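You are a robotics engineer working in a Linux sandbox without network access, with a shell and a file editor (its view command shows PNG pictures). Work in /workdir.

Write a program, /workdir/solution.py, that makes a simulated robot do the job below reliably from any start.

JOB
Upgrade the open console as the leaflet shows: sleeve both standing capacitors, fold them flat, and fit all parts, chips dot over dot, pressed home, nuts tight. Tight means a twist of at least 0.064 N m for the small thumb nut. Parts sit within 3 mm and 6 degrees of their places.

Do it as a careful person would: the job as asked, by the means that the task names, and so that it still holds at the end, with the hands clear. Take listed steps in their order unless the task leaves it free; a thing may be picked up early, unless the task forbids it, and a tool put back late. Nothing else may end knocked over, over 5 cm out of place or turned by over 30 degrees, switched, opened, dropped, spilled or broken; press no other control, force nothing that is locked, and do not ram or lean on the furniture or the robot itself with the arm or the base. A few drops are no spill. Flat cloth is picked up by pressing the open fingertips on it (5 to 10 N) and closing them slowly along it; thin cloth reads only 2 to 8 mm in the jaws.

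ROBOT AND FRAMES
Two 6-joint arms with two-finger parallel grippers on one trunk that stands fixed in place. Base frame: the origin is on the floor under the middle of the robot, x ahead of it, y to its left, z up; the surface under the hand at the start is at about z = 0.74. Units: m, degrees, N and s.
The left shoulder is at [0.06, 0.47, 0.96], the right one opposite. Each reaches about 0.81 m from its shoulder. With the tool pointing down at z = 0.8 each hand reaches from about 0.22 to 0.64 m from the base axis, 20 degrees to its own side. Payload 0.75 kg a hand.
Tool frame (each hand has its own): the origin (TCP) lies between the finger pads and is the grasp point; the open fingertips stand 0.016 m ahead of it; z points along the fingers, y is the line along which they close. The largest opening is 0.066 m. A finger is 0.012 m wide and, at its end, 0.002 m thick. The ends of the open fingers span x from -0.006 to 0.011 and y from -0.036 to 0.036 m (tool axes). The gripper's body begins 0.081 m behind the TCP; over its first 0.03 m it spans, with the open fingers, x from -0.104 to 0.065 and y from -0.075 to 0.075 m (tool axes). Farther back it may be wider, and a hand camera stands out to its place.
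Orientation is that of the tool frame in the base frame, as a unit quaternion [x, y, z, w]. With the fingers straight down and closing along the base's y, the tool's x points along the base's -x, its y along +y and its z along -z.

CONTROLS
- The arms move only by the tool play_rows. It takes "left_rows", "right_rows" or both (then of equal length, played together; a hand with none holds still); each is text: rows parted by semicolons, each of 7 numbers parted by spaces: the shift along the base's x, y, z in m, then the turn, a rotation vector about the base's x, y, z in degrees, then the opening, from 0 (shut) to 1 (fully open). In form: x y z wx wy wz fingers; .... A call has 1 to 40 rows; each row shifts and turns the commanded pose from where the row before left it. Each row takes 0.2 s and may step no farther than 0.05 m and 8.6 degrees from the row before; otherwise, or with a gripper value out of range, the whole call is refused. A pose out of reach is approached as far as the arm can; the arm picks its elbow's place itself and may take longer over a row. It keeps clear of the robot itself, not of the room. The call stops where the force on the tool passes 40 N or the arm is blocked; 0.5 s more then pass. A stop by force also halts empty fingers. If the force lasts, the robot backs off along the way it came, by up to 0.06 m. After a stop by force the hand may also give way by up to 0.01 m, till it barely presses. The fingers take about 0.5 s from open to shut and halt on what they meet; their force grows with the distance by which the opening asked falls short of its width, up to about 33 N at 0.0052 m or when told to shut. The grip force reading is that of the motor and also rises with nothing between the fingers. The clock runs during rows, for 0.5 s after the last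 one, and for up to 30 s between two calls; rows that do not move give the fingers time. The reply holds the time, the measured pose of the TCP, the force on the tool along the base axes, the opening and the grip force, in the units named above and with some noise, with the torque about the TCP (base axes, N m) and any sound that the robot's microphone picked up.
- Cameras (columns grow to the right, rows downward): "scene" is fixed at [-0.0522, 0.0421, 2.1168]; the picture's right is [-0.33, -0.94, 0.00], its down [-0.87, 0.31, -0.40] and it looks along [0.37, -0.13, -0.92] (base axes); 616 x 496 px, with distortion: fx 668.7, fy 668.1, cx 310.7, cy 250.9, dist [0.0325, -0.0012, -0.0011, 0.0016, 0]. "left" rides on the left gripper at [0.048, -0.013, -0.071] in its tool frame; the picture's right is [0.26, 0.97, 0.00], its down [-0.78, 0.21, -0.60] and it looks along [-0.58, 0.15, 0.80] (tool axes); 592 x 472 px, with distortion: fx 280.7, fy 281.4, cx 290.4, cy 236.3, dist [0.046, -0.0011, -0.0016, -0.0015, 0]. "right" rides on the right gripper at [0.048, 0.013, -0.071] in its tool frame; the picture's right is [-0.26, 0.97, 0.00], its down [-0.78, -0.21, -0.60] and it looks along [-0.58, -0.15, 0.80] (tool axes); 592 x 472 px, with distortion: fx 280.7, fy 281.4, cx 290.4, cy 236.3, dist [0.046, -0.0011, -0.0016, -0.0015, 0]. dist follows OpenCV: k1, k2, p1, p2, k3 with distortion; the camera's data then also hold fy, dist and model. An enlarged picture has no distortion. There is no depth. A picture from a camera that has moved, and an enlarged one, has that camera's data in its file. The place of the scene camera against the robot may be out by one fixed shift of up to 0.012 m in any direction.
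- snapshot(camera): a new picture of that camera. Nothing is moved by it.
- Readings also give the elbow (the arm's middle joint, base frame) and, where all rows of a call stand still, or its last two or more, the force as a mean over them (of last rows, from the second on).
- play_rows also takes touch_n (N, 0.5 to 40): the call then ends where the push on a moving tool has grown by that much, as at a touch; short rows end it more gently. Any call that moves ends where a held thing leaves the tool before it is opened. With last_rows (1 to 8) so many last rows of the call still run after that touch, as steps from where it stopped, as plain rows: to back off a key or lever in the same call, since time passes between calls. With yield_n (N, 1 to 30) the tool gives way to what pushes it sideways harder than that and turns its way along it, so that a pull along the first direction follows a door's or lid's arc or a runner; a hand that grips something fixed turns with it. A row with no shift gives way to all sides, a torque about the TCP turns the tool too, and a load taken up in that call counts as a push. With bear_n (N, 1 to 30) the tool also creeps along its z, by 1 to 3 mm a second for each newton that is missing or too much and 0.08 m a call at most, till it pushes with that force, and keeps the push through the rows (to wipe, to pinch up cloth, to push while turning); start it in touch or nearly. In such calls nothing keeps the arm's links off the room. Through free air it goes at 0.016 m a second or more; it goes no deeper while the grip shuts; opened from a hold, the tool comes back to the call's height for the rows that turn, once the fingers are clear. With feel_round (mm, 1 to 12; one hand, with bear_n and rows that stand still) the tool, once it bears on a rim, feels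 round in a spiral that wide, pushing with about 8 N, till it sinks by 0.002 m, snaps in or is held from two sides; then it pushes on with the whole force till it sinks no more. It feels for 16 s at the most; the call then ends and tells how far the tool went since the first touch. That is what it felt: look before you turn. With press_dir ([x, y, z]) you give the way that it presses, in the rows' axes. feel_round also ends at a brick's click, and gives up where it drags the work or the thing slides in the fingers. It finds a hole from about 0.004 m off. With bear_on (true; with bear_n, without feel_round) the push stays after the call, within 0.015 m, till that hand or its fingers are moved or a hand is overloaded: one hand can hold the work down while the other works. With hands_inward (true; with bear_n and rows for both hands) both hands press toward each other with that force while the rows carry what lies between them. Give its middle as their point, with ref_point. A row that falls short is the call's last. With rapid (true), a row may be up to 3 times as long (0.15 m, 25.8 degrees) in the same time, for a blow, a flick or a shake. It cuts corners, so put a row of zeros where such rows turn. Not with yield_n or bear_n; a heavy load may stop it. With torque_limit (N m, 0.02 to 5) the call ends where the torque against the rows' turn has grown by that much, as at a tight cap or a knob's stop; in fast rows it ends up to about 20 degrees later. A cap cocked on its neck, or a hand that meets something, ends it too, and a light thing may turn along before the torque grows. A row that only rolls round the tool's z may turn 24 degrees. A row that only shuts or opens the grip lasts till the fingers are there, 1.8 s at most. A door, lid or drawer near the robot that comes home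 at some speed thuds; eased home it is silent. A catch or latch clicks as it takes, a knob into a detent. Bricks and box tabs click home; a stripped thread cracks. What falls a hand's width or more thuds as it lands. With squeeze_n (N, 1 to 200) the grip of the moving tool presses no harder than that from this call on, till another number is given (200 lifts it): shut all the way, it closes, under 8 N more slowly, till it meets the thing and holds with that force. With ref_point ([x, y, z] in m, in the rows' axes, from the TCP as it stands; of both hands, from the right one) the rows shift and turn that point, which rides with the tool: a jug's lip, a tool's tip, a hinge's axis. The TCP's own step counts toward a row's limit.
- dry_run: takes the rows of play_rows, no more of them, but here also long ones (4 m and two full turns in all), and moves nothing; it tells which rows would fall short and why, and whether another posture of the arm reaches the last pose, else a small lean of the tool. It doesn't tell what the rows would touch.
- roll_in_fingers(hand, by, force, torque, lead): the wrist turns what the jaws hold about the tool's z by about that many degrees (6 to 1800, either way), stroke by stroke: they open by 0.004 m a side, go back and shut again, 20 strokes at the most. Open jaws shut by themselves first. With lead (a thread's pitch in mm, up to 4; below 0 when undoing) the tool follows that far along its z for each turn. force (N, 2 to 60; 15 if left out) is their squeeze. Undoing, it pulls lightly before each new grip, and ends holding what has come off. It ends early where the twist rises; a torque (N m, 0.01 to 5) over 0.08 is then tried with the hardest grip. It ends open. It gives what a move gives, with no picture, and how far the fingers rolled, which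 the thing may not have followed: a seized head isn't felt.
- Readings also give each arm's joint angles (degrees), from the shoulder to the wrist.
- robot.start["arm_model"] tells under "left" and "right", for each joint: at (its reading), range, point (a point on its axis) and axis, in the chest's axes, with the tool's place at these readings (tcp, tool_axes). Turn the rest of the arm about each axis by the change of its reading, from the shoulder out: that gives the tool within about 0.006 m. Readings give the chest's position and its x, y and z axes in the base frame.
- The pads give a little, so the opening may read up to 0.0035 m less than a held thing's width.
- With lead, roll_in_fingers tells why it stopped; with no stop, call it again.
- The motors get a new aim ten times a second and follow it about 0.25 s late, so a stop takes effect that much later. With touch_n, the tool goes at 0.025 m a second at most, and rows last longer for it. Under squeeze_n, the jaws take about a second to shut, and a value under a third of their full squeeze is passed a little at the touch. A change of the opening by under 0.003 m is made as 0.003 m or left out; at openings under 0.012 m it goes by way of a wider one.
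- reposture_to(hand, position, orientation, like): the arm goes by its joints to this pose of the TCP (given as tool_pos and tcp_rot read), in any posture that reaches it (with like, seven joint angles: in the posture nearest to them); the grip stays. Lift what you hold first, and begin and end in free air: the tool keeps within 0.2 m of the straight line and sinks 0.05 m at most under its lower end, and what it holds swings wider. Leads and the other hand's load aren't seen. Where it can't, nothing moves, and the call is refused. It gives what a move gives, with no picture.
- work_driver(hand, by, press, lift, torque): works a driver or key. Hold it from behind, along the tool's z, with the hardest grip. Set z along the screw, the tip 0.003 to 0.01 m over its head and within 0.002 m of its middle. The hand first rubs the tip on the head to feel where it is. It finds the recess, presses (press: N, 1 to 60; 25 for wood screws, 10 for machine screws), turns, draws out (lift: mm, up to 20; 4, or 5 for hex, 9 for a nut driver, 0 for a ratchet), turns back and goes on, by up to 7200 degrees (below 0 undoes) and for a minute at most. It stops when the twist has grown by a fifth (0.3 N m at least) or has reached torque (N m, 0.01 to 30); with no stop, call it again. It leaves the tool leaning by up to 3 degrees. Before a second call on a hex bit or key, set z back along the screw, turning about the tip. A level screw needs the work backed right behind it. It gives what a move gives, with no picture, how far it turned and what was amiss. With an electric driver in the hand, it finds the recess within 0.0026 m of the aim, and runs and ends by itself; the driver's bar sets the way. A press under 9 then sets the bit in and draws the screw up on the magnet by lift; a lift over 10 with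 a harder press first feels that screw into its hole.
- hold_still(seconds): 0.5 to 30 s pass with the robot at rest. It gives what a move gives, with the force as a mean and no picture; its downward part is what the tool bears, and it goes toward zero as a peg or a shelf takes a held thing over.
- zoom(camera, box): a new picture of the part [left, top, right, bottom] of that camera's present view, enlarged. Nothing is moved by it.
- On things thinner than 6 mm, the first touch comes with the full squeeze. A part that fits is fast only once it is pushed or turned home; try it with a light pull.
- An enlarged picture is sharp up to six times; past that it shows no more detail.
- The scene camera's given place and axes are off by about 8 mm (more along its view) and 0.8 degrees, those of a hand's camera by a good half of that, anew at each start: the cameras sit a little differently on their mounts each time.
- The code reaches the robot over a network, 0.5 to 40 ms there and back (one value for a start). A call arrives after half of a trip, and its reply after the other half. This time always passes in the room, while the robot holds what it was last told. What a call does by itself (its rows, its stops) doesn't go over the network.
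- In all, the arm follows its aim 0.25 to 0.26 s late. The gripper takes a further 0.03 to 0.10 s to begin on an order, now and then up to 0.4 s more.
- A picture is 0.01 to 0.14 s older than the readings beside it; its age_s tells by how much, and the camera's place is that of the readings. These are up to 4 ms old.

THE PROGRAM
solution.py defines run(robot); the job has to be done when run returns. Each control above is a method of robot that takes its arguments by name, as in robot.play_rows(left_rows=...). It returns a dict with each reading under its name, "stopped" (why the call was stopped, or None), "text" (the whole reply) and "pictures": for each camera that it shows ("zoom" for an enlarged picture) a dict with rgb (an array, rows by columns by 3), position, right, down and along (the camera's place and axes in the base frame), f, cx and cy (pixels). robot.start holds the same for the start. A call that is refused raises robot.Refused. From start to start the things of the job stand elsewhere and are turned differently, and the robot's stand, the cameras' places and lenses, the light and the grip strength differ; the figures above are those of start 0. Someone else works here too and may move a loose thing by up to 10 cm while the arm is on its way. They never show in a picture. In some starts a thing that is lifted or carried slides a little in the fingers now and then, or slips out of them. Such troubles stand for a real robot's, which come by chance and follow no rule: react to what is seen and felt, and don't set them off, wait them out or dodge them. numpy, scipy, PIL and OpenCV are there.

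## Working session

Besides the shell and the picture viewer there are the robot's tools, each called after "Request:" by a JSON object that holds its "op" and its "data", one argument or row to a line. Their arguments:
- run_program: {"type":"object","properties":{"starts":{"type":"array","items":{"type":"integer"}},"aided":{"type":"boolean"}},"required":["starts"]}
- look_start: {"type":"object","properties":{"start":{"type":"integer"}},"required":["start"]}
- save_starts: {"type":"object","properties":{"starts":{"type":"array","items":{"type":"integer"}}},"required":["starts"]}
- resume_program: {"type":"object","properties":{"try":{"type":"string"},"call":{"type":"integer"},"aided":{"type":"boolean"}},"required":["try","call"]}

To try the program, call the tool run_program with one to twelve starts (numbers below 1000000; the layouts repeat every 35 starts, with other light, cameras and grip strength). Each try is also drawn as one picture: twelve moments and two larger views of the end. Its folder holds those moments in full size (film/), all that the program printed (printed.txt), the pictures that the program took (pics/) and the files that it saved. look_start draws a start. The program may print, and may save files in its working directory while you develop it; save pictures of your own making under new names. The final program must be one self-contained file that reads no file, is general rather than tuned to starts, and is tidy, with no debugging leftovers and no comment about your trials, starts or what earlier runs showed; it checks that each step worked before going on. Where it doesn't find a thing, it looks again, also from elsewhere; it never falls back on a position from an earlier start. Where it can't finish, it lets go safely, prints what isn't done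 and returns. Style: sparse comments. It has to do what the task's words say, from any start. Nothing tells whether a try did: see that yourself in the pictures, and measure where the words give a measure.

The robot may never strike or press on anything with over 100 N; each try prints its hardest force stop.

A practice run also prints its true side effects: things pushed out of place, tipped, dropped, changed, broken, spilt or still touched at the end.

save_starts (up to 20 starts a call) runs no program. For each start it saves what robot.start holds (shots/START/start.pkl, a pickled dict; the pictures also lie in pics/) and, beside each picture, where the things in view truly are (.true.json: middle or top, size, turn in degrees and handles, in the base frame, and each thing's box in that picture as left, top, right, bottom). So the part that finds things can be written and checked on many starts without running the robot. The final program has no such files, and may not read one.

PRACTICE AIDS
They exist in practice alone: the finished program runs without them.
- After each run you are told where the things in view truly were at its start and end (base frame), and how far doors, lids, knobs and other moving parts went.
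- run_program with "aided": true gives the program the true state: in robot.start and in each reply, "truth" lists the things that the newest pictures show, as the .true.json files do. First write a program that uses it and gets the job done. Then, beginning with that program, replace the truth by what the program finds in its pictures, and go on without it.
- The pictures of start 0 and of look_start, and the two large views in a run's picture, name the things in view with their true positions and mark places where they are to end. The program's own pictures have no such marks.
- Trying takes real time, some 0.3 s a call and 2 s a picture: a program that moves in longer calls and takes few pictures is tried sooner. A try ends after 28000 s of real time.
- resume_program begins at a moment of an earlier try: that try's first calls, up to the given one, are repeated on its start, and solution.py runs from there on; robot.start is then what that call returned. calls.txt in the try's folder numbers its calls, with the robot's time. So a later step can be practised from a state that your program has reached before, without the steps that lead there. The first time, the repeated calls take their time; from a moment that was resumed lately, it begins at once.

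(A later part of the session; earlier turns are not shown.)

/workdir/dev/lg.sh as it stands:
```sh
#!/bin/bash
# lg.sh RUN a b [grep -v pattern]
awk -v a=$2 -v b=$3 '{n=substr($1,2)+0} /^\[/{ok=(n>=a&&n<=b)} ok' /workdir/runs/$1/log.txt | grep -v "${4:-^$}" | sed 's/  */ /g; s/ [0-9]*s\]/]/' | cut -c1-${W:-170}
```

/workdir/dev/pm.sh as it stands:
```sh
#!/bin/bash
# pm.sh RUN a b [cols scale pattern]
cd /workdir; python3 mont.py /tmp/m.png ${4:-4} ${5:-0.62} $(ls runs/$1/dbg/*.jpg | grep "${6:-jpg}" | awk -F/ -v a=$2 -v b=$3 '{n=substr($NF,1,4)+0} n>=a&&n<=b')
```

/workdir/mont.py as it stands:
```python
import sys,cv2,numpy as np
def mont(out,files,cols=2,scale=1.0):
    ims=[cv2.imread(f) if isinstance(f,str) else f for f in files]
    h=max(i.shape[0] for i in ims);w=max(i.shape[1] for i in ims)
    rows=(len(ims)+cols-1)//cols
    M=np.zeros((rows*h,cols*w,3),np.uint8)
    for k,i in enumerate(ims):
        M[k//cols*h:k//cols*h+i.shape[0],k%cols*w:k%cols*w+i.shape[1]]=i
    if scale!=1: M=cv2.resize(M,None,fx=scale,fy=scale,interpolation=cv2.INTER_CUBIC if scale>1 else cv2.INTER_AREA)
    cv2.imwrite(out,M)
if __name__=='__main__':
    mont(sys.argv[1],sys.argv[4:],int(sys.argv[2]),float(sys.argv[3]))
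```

```bash
cd /workdir; W=200 dev/lg.sh 015_start23 420 600 "descend|feel|console 0" | head -90
```

```text
[420] plan memory chip right final 1.47 0.46 0.29 0.72 tip [0.79 0. 6.61] z [-0.5 0. -0.87] y [0. 1. 0.]
[424] confirm memory chip 0.83 [ 4.88 -5.13 -0.88 -0.58 -0.02 0.61] own 432.41 0.77 [] False
[427] refit memory chip 0.78 [ 0.06 -0.13 -0.07 -0.27 0.12 0.05]
[428] descend 6.0 [-0.32 0.96 0.1 ]
[429] descend 3 [-0.33 -0.66 -0.38]
[430] descend 0 [-0.79 -0.73 -0.96]
[430] at grasp 2.93 [-0.79 -0.73 -0.96]
[431] gripped 15.6 15.6 12.4
[436] held 0.8 139.2 [-0.44 0.18 -0.03 -0.06 0.4 0.57] 15.6
[437] console 0.73 373.58 [-0.65 0.55 -0.06 0.25 0.04 -0.04]
[440] held 0.79 139.19 [-0.45 0.18 -0. -0.08 0.43 0.55] 15.6
[441] console 0.71 390.88 [0.29 0.03 0.19 0.08 0. 0.05]
[443] descend 2.5 [-0.58 -0.44 -0.66]
[444] descend 2.5 [ 0.8 -0.08 -0.55]
[445] descend 2.5 [ 0.8 -0.19 -0.99]
[446] feel 4.5 [ 0.64 -0.25 5.19] 1.68 2.7
[447] feel 2.5 [ 0.17 -0.59 3.02] 0.0 5.5
[448] feel 0.5 [ 0.42 -0.33 3.1 ] 2.09 6.1
[449] feel -1.5 [ 0.5 -0.27 3.13] 4.12 6.5
[450] sway 1 -1.5 [1.42 0.44 3.12]
[451] sway 2 -1.5 [ 0.54 -0.12 2.15]
[452] feel -3.5 [ 0.75 -0.02 1.99] 4.98 6.4
[452] left memory chip 1.99
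[454] press 10 [ 0.01 -0.15 -0.07] [13.1 16.7 11.6] []
[455] press 18 [-0.15 -0.55 -0.02] [ 0.3 -0.7 17.7] []
[456] press 24 [-0.87 -0.89 -0.57] [ 8. 8.5 21.6] []
[462] console 0.76 397.77 [-0.1 0.13 0.14 0.32 0.07 -0.01]
[462] in place memory chip 0.73 [ 0.06 -0.25 0.22] 0.88 True
[465] console 0.75 493.46 [-0.06 0. 0.25 0.08 0.21 -0.25]
[467] descend 10 [ 1.54 -1.07 0.96]
[468] descend 2.5 [-0.9 -1.88 -2.68]
[469] descend 2.5 [-0.88 -1.76 -2.66]
[470] descend 2.5 [ 0.55 -0.03 -2.61]
[471] feel 3 [0.7 0.43 2.35] 1.96 4.2
[472] feel 1 [0.81 0.62 2.19] 3.8 4.3
[473] feel -1 [0.89 0.84 1.89] 5.49 8.0
[474] press 12 [ 0.18 -0.02 -0.37] [-7. -7.9 15.1] []
[475] press 20 [-0.08 -0.25 -0.27] [-7.5 -8.7 19.5] []
[476] press 27 [-0.28 -0.53 -0.51] [12.7 11.5 29. ] []
[480] console 0.77 450.68 [-0.08 0.04 -0.26 0.14 0.3 0.04]
[480] in place memory chip 0.62 [-0.44 0.22 0.59] 3.03 True
[483] console 0.76 485.7 [ 0.01 0.15 0.47 0.11 0.22 -0.04]
[485] descend 10 [0.59 0.43 0.17]
[486] descend 2.5 [0.17 0.48 0.38]
[487] descend 2.5 [-0.52 0.86 -0.18]
[488] descend 2.5 [-2.02 0.01 -2.69]
[489] feel 3 [-1.89 0.38 2.43] 2.12 4.1
[490] feel 1 [-1.64 0.57 2.27] 3.96 6.1
[491] press 12 [ 0.08 -0.33 -0.51] [-6.6 -7.1 14.6] []
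[492] press 20 [ 0.16 -0.49 -0.78] [10.8 11.4 20.9] []
[493] press 30 [-0.18 -0.68 -0.83] [13.1 12.6 27.7] []
[497] console 0.76 456.68 [-0.17 0.02 -0.1 0.15 0.22 0.03]
[497] in place memory chip 0.63 [-1.05 0.15 0.58] 3.02 True
[500] console 0.74 492.26 [-0.03 0.04 -0.12 0.23 0.29 0.03]
[502] descend 10 [-1.89 -1.61 -3.77]
[503] descend 10 [-1.12 -0.77 -4.27]
[504] descend 2.5 [-0.49 0.11 -0.15]
[505] feel 3 [-0.08 0.35 3.49] 0.0 3.3
[506] feel 1 [0.39 0.61 2.45] 0.95 4.0
[507] feel -1 [0.97 1.39 2.47] 2.97 5.2
[508] feel -3 [1.24 1.69 2.12] 4.63 6.8
[509] press 12 [ 0.68 0.09 -0.73] [13. 13. 13.9] []
[510] press 20 [ 0.37 -0.24 -0.67] [ 2.4 3. 17.9] []
[511] TROUBLE stopped in row 5 (right hand): the force on the tool passed its limit at 40 N (the readings are from after the stop); the commanded pose is now the measured one
[518] console 0.77 1545.74 [-0. -0. -0.98 -0.03 0.08 -0. ]
[521] console 0.74 491.66 [ 0.38 0.44 -1.19 0.1 0.15 -0.34]
[523] descend 10 [0.49 0.17 1.88]
[524] descend 2.5 [0.37 0.05 0.43]
[525] feel 3 [0.38 0.14 3.87] 0.0 3.8
[526] feel 1 [0.52 0.16 2.28] 0.0 5.1
[527] feel -1 [0.74 0.57 2. ] 1.72 7.1
[528] feel -3 [1.28 1.2 1.88] 3.6 8.7
[529] feel -5 [1.58 1.22 1.93] 5.64 10.0
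[530] press 12 [-0.35 -0.37 -0.15] [ 4.3 5.8 14.1] []
[531] press 20 [-0.84 -0.6 -0.21] [ 2.3 1.8 18.9] []
[532] press 30 [-1.15 -0.86 -0.33] [ 9.6 9.9 26.7] []
[536] console 0.76 444.69 [-0.17 0.09 0.13 0.11 0.21 0.03]
[536] in place memory chip 0.58 [-2.11 0.95 -0.5 ] 3.47 True
[539] console 0.74 487.61 [-0.33 -0.46 -0.04 -0.1 0.18 0.18]
[539] in place memory chip 0.65 [-2.74 0.03 -0.47] 1.65 True
[542] console 0.71 550.92 [-0.43 0.37 0.13 0.06 0.41 -0.02]
[542] in place memory chip 0.56 [-3.01 0.61 -0.72] 2.18 True
[545] study memory chip [510.81 2.94 765. ] graphics chip [497.67 1.1 771.46] up 1.00 worth 825 like 0.90 True;
[545] look round memory chip [510.81 2.94 769.36]
[548] no hold memory chip [392.08 92.74 748.87] 0 1.39
[551] study memory chip [392.08 92.74 745. ] memory chip [391.85 93.01 748.21] up 1.00 worth 997 like 1.66 True;
[551] no hold memory chip [391.85 93.01 748.21] 1 1.66
[554] study memory chip [391.85 93.01 745. ] memory chip [391.86 92.98 747.97] up 1.00 worth 988 like 1.67 True;
[554] no hold memory chip [391.86 92.98 747.97] 2 1.67
[554] plan memory chip left stage 8.88 0.47 0.36 0.28 tip [-8.14 0. 4.82] z [0.26 0. 0.97] y [0. 1. 0.]
```

```bash
cd /workdir; dev/pm.sh 015_start23 424 560 5 0.6; W=200 dev/lg.sh 015_start23 554 810 "descend|feel|console 0" | head -70
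```

```text
[554] study memory chip [391.85 93.01 745. ] memory chip [391.86 92.98 747.97] up 1.00 worth 988 like 1.67 True;
[554] no hold memory chip [391.86 92.98 747.97] 2 1.67
[554] plan memory chip left stage 8.88 0.47 0.36 0.28 tip [-8.14 0. 4.82] z [0.26 0. 0.97] y [0. 1. 0.]
[558] confirm memory chip 0.08 [ 3.14 8.47 -0.19 -0. -0.02 -0.58] own -877.49 -1.63 [] False
[558] TROUBLE the memory chip does not lie as it seemed to
[561] study memory chip [588.07 154.51 745. ] heat sink [566.68 137.09 757.33] up 1.00 worth 492 like 0.97 False; memory chip [585.3 133.52 749.01] up -1.00 worth 67 like 0.14 False;
[561] look round memory chip [588.07 154.51 749.13]
[579] study memory chip [430.93 208.96 745. ] memory chip [430.8 208.39 752.77] up -0.00 worth 197 like 1.09 False;
[579] plan memory chip left stage 2.34 1.0 0.28 1.06 tip [0. 0.56 5.74] z [ 0. 0.71 -0.71] y [1. 0. 0.]
[582] TROUBLE the memory chip lies the other way round
[582] no hold memory chip [430.12 207.5 752.13] 1 1.09
[585] study memory chip [430.12 207.5 745. ] memory chip [430.97 208.12 752.71] up -0.00 worth 239 like 1.27 False;
[585] plan memory chip left stage 2.34 1.01 0.28 1.06 tip [ 0. -0.56 5.74] z [ 0. -0.71 -0.71] y [-1. -0. -0.]
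[588] confirm memory chip 0.62 [-0.28 -0.22 0.61 0.51 -2.31 0.16] own 538.41 0.95 [('memory chip', 168), ('memory chip', 198), ('memory chip', 353), ('memory chip', 152), ('memory chip', 152), ('memor
[591] refit memory chip 0.66 [-0.13 -0.36 -0.24 0.16 0.94 0.2 ]
[592] descend 12.49 [-0.04 1.73 -1.29]
[593] descend 3 [ 0.57 0.26 -1. ]
[594] descend 0 [ 0.71 -0.26 0.02]
[594] at grasp 2.61 [ 0.71 -0.26 0.02]
[595] gripped 31.4 32.08 13.0
[599] held 0.63 128.79 [-1.03 0.26 0.71 -0.23 -2.18 -0.45] 31.4
[600] descend 10 [ 0.1 0.82 -1.79]
[601] descend 3 [ 0.46 -0.24 2.28]
[602] descend -1.5 [ 2.2 -1.5 6.65]
[605] no hold memory chip [396.2 96.5 749. ] 0 0.6
[608] study memory chip [396.2 96.5 745. ] memory chip [395.29 96.58 753.91] up 1.00 worth 1035 like 1.72 True;
[608] no hold memory chip [395.29 96.58 753.91] 1 1.72
[611] study memory chip [395.29 96.58 745. ] memory chip [395.58 96.06 754.58] up 1.00 worth 1021 like 1.71 True;
[611] no hold memory chip [395.58 96.06 754.58] 2 1.71
[614] study memory chip [585.3 133.52 745. ] memory chip [564.61 138.05 748.6 ] up -1.00 worth 200 like 0.38 False;
[614] plan memory chip left stage 8.4 2.39 0.97 1.58 tip [0. 1.79 3.97] z [ 0. -0.61 0.79] y [1. 0. 0.]
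[618] confirm memory chip 0.29 [ 0.31 -1.47 0.45 0.23 0.01 -5.17] own 224.14 0.44 [('memory chip', 242), ('heat sink', 556), ('heat sink', 167), ('heat sink', 271)] True
[618] TROUBLE the memory chip does not lie as it seemed to
[621] study memory chip [564.61 138.05 745. ] heat sink [567.18 137.54 757.18] up 1.00 worth 699 like 1.15 False;
[621] look round memory chip [564.61 138.05 748.6 ]
[639] study memory chip [344.83 155.05 745. ]
[639] plan upgrade card right stage 0.25 0.07 0.07 0.1 tip [0. 0. 6.5] z [ 0. 0. -1.] y [-0. -1. -0.]
[643] confirm upgrade card 0.83 [ 6.42 -2.73 -0.45 0.62 -0.48 0.77] own 5792.91 1.19 [('upgrade card', 3706), ('upgrade card', 3401), ('upgrade card', 3701), ('upgrade card', 741)] False
[646] refit upgrade card 0.86 [ 0.01 0.07 0.4 -0.07 0.07 -0.16]
[647] descend 14.04 [-0.25 0.35 0.1 ]
[648] descend 3 [-0.35 0.21 1.09]
[649] descend 0 [-0.18 0.48 -0.42]
[649] at grasp 14.15 [-0.18 0.48 -0.42]
[650] gripped 39.1 40.0 12.7
[654] held 0.8 645.82 [-0.15 0.06 0.55 -0.68 0.2 -0.02] 39.1
[655] descend 10 [ 1.05 -0.36 0.67]
[656] descend 3 [ 0.46 -0.24 0.93]
[657] descend -1.5 [ 0.3 -0.35 2.8 ]
[663] search memory chip 1 32
[717] no hold memory chip [395.04 98.75 749.11] 0 1.61
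[720] study memory chip [395.04 98.75 745. ] memory chip [396.08 97.44 754.18] up 1.00 worth 1033 like 1.70 True;
[720] no hold memory chip [396.08 97.44 754.18] 1 1.7
[724] study memory chip [396.08 97.44 745. ] memory chip [394.47 96.43 753.1 ] up 1.00 worth 860 like 1.42 True;
[724] no hold memory chip [394.47 96.43 753.1 ] 2 1.42
[724] STEP 3 memory chip False
[728] study memory chip [ 664.47 -205.52 745. ]
[728] search memory chip 1 32
[801] plan memory chip left final 2.34 0.7 0.47 1.17 tip [ 0. -0.82 7.37] z [ 0. 0.61 -0.79] y [1. 0. 0.]
[804] confirm memory chip 0.67 [ 2.47 1.42 1.87 -0.17 -0.13 0.54] own 688.13 1.21 [('memory chip', 263), ('memory chip', 274), ('memory chip', 274), ('memory chip', 130), ('memory chip', 130)] False
[807] refit memory chip 0.61 [-0.18 -0.32 1.37 -0.2 -0.15 0.05]
[808] descend 6.0 [ 2.04 -0.87 0.02]
[809] descend 3 [-0.06 -0.61 -1. ]
[810] descend 0 [-1.04 -0.14 -1.08]
[810] at grasp 6.75 [-1.04 -0.14 -1.08]
```

View /tmp/m.png

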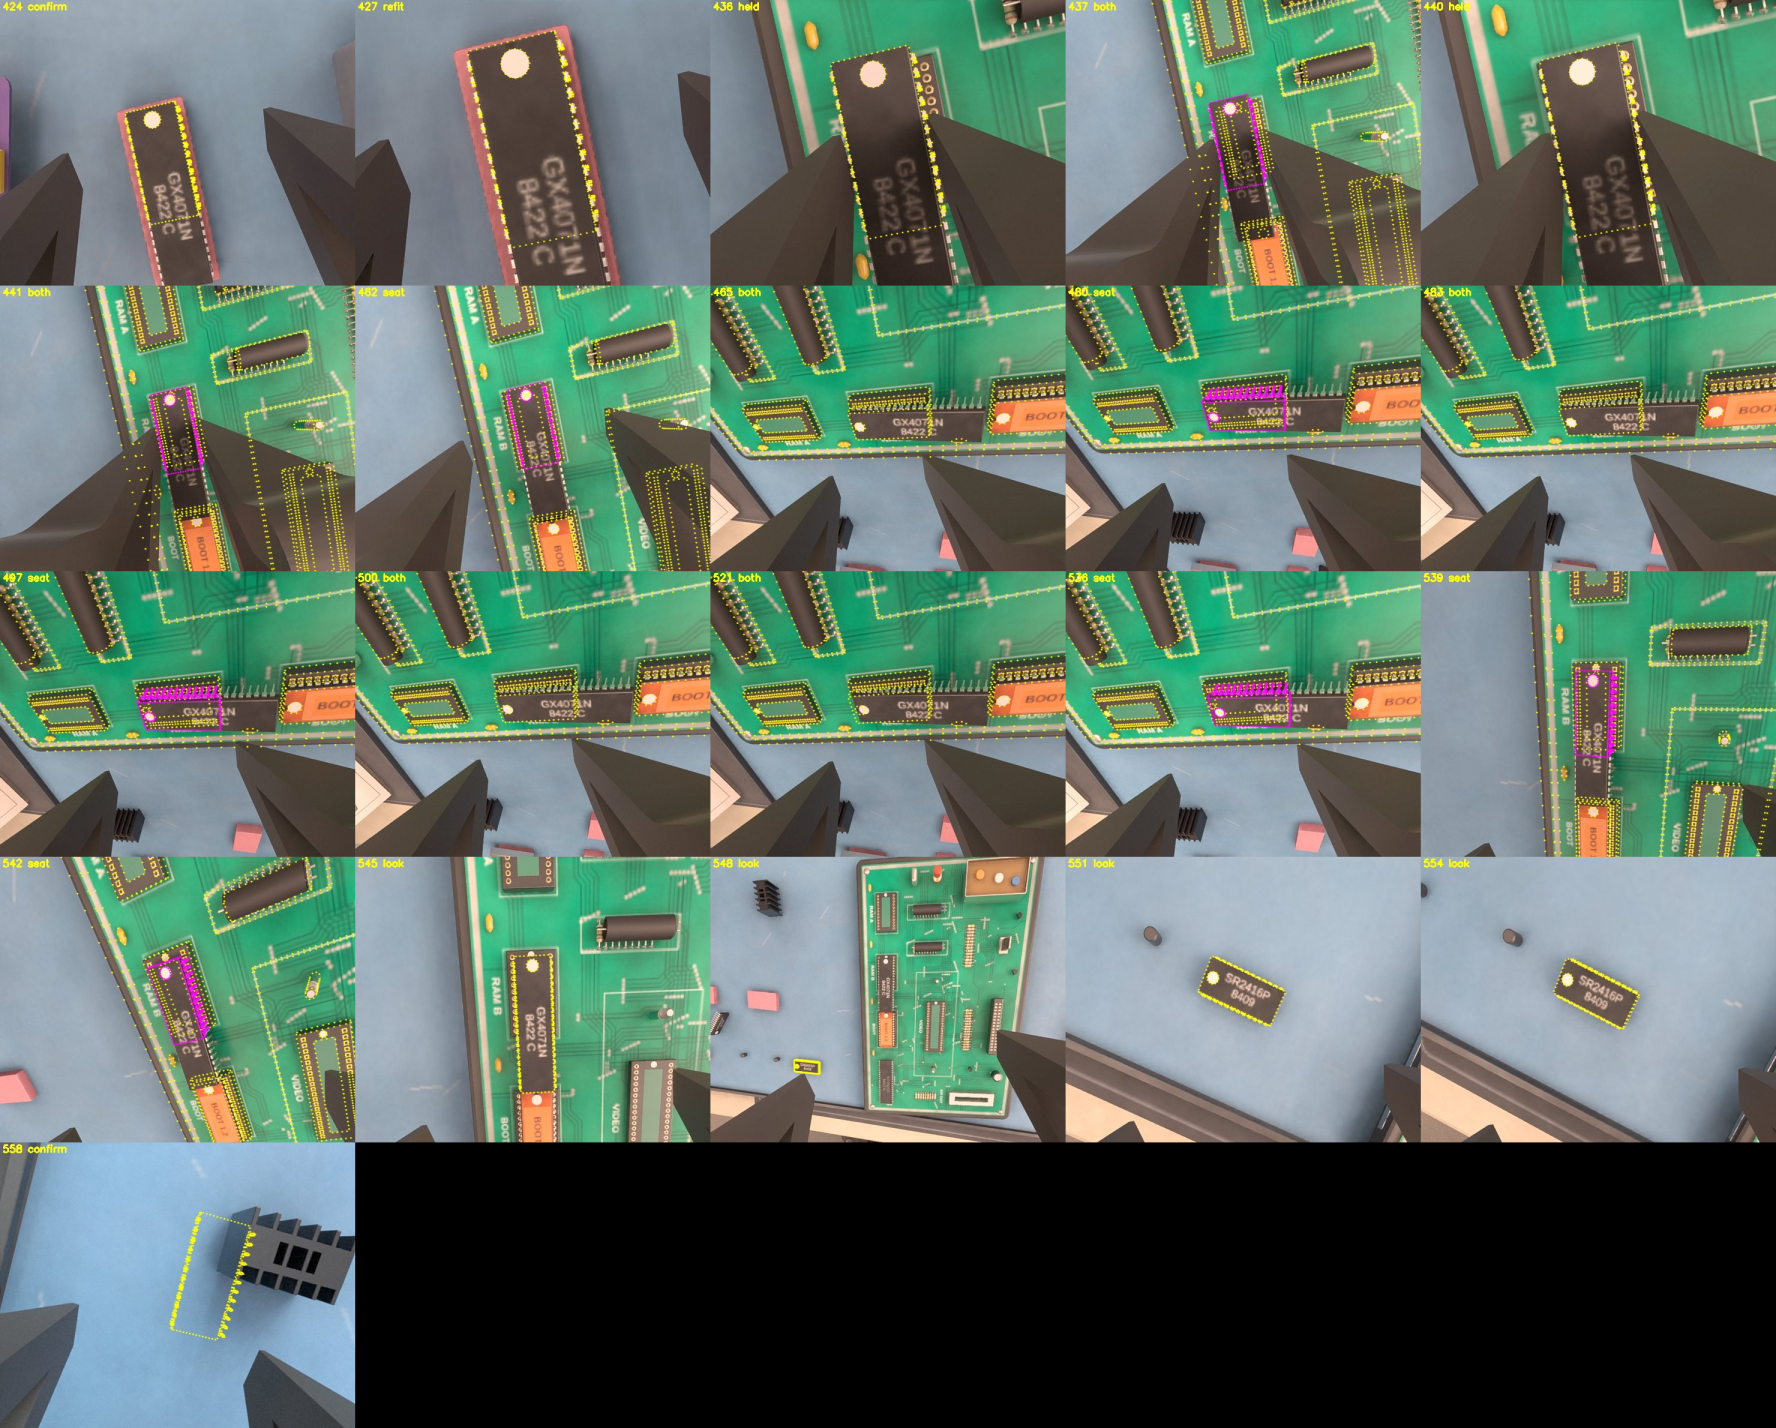

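```bash
cd /workdir; sed -n 22,62p runs/015_start23/log.txt | cut -c1-190; W=220 dev/lg.sh 015_start23 185 226 "descend|feel|console 0" | head -30;  W=220 dev/lg.sh 015_start23 399 421 "descend|feel|console 0" | head; dev/pm.sh 015_start23 172 222 4 0.6
```

```text
[127 187s] strips [('graphics chip', np.float64(0.14))] 15
[171 315s] survey 
    upgrade card [ 469.61 -253.63  760.98] up 1.00 worth 5361 like 1.12 False 
    modulator lid [564.98 250.2  756.22] up 0.99 worth 1791 like 0.85 False 
    cartridge guide [ 604.97 -253.38  757.62] up 1.00 worth 1699 like 0.92 False 
    boot chip [438.53 217.49 748.67] up 1.00 worth 990 like 1.40 True 
    jack block [ 673.7  -232.83  754.29] up -0.25 worth 844 like 0.42 False 
    memory chip [393.2  337.75 743.9 ] up -1.00 worth 802 like 1.45 False 
    heat sink [577.5  140.9  757.59] up 1.00 worth 690 like 0.96 False 
    graphics chip [311.49  19.81 743.45] up 1.00 worth 305 like 0.58 True 
    thumb nut [ 528.28 -379.48  751.38] up 1.00 worth 484 like 2.49 True 
    memory chip [ 539.54 -238.16  756.85] up 1.00 worth 450 like 0.77 True 
    sleeve [523.9 154.6 749. ] up 0.00 worth 447 like 1.45 False 
    thumb nut [ 397.14 -274.57  751.42] up 1.00 worth 442 like 2.33 True 
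    sleeve [589.29 215.95 749.  ] up -0.00 worth 391 like 1.37 False 
    spacer [ 344.85 -294.58  745.66] up 1.00 worth 387 like 2.68 True 
    spacer [ 369.92 -213.28  750.65] up 1.00 worth 319 like 1.99 True
[171 315s] plan graphics chip right stage  0.38 0.15 0.1 0.13 tip [0.  0.  3.8] z [ 0.  0. -1.] y [0. 1. 0.]
[175 334s] confirm graphics chip 0.57 [-0.24  0.48 -0.76 -0.31  0.33  0.24] own 477.76 0.92 [('boot chip', 376), ('boot chip', 376), ('memory chip', 635), ('memory chip', 279), ('graphics ch
[175 334s] TROUBLE the graphics chip does not lie as it seemed to
[178 341s] study graphics chip [311.49  19.81 745.  ] graphics chip [311.65  19.78 744.18] up 1.00 worth 397 like 0.71 True;
[178 341s] plan graphics chip left stage  0.36 0.13 0.1 0.13 tip [0.  0.  3.8] z [ 0.  0. -1.] y [-0. -1. -0.]
[182 360s] confirm graphics chip 0.5 [ 0.87  1.01 -0.57 -0.13 -0.33  0.14] own 396.39 0.81 [('memory chip', 659), ('memory chip', 98), ('memory chip', 382), ('memory chip', 382), ('graphics 
[182 360s] TROUBLE the graphics chip does not lie as it seemed to
[185 367s] study graphics chip [311.65  19.78 745.  ] graphics chip [310.92  19.2  744.09] up 1.00 worth 224 like 0.44 True;
[185 367s] plan graphics chip left stage  0.43 0.2 0.1 0.13 tip [0.  0.  3.8] z [ 0.  0. -1.] y [0. 1. 0.]
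[188 382s] confirm graphics chip 0.51 [-0.11  0.01 -0.94  0.04 -0.28  0.06] own 339.77 0.61 [('boot chip', 264), ('boot chip', 264), ('boot chip', 161), ('boot chip', 161), ('memory chip', 3
[191 388s] refit graphics chip 0.47 [ 0.22  0.51 -0.91 -0.2  -0.19  0.13]
[192 389s] descend 9.24 [ 1.04 -0.54  0.31]
[193 390s] descend 3 [ 1.24 -0.81  0.82]
[194 391s] descend -2.5 [ 0.88 -1.48  1.15]
[194 391s] at grasp 1.0 [ 0.88 -1.48 -1.34]
[195 393s] gripped 15.6 15.6 12.1
[199 400s] held 0.48 205.08 [-0.08  0.18 -0.71  0.49 -2.15  0.14] 15.6
[200 402s] descend 10 [-0.16  0.41  0.16]
[201 402s] descend 3 [-1.2   0.26 -0.32]
[202 403s] descend -1.5 [-0.6  -0.23  0.78]
[209 416s] console 0.8 999.6 [ 0.28  0.26 -0.91  0.04 -0.4  -0.56]
[210 418s] descend 12 [0.01 0.14 2.1 ]
[211 419s] descend 4 [-1.14 -0.31  1.06]
[212 420s] descend 4 [-1.38 -0.35  0.6 ]
[185] study graphics chip [311.65 19.78 745. ] graphics chip [310.92 19.2 744.09] up 1.00 worth 224 like 0.44 True;
[185] plan graphics chip left stage 0.43 0.2 0.1 0.13 tip [0. 0. 3.8] z [ 0. 0. -1.] y [0. 1. 0.]
[188] confirm graphics chip 0.51 [-0.11 0.01 -0.94 0.04 -0.28 0.06] own 339.77 0.61 [('boot chip', 264), ('boot chip', 264), ('boot chip', 161), ('boot chip', 161), ('memory chip', 339), ('memory chip', 339), ('graphics 
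[191] refit graphics chip 0.47 [ 0.22 0.51 -0.91 -0.2 -0.19 0.13]
[192] descend 9.24 [ 1.04 -0.54 0.31]
[193] descend 3 [ 1.24 -0.81 0.82]
[194] descend -2.5 [ 0.88 -1.48 1.15]
[194] at grasp 1.0 [ 0.88 -1.48 -1.34]
[195] gripped 15.6 15.6 12.1
[199] held 0.48 205.08 [-0.08 0.18 -0.71 0.49 -2.15 0.14] 15.6
[200] descend 10 [-0.16 0.41 0.16]
[201] descend 3 [-1.2 0.26 -0.32]
[202] descend -1.5 [-0.6 -0.23 0.78]
[209] console 0.8 999.6 [ 0.28 0.26 -0.91 0.04 -0.4 -0.56]
[210] descend 12 [0.01 0.14 2.1 ]
[211] descend 4 [-1.14 -0.31 1.06]
[212] descend 4 [-1.38 -0.35 0.6 ]
[213] descend 4 [-1.39 0.3 -1.37]
[214] descend -1 [0.13 0.34 1.31]
[215] drag [-26. -22. 0.] 19.7 [0.16 0.1 0.33]
[217] dragged [-20.32 -27.99 2.24] [22.8 19.5 -8.5]
[222] console 0.54 990.38 [ 0.27 2.16 -0.75 -0.17 0.89 -5.09]
[222] plan sleeve left final 2.35 0.83 0.2 1.33 tip [ 0.1 0. 13.07] z [-0.79 0. -0.61] y [0. 1. 0.]
[226] confirm sleeve 0.51 [-0.18 2.45 8.05 0.42 0.09 -0. ] own 167.11 0.67 [('sleeve', 617), ('sleeve', 616)] True
[226] TROUBLE the sleeve does not lie as it seemed to
[399] STEP 2 boot chip True
[399] plan memory chip left stage 7.07 1.36 0.63 1.53 tip [0. 1.3 4.6] z [ 0. -0.61 0.79] y [1. 0. 0.]
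[402] confirm memory chip 0.72 [-0.28 0.48 0.72 0.62 0.24 0.23] own 648.88 1.28 [('memory chip', 267), ('memory chip', 262), ('memory chip', 679), ('heat sink', 102)] False
[405] refit memory chip 0.64 [0.01 0.2 0.03 0.37 0.54 0.03]
[406] descend 8.78 [ 0.74 -0.46 -0.29]
[407] descend 3 [-0.34 -0.48 -1.3 ]
[408] descend -1.5 [0.08 0.04 2.25]
[408] at grasp -1.16 [0.08 0.04 0.75]
[409] gripped 31.4 32.08 13.3
[410] tight travel 320.0 0.0 0.0 [26.88 23.74]
```

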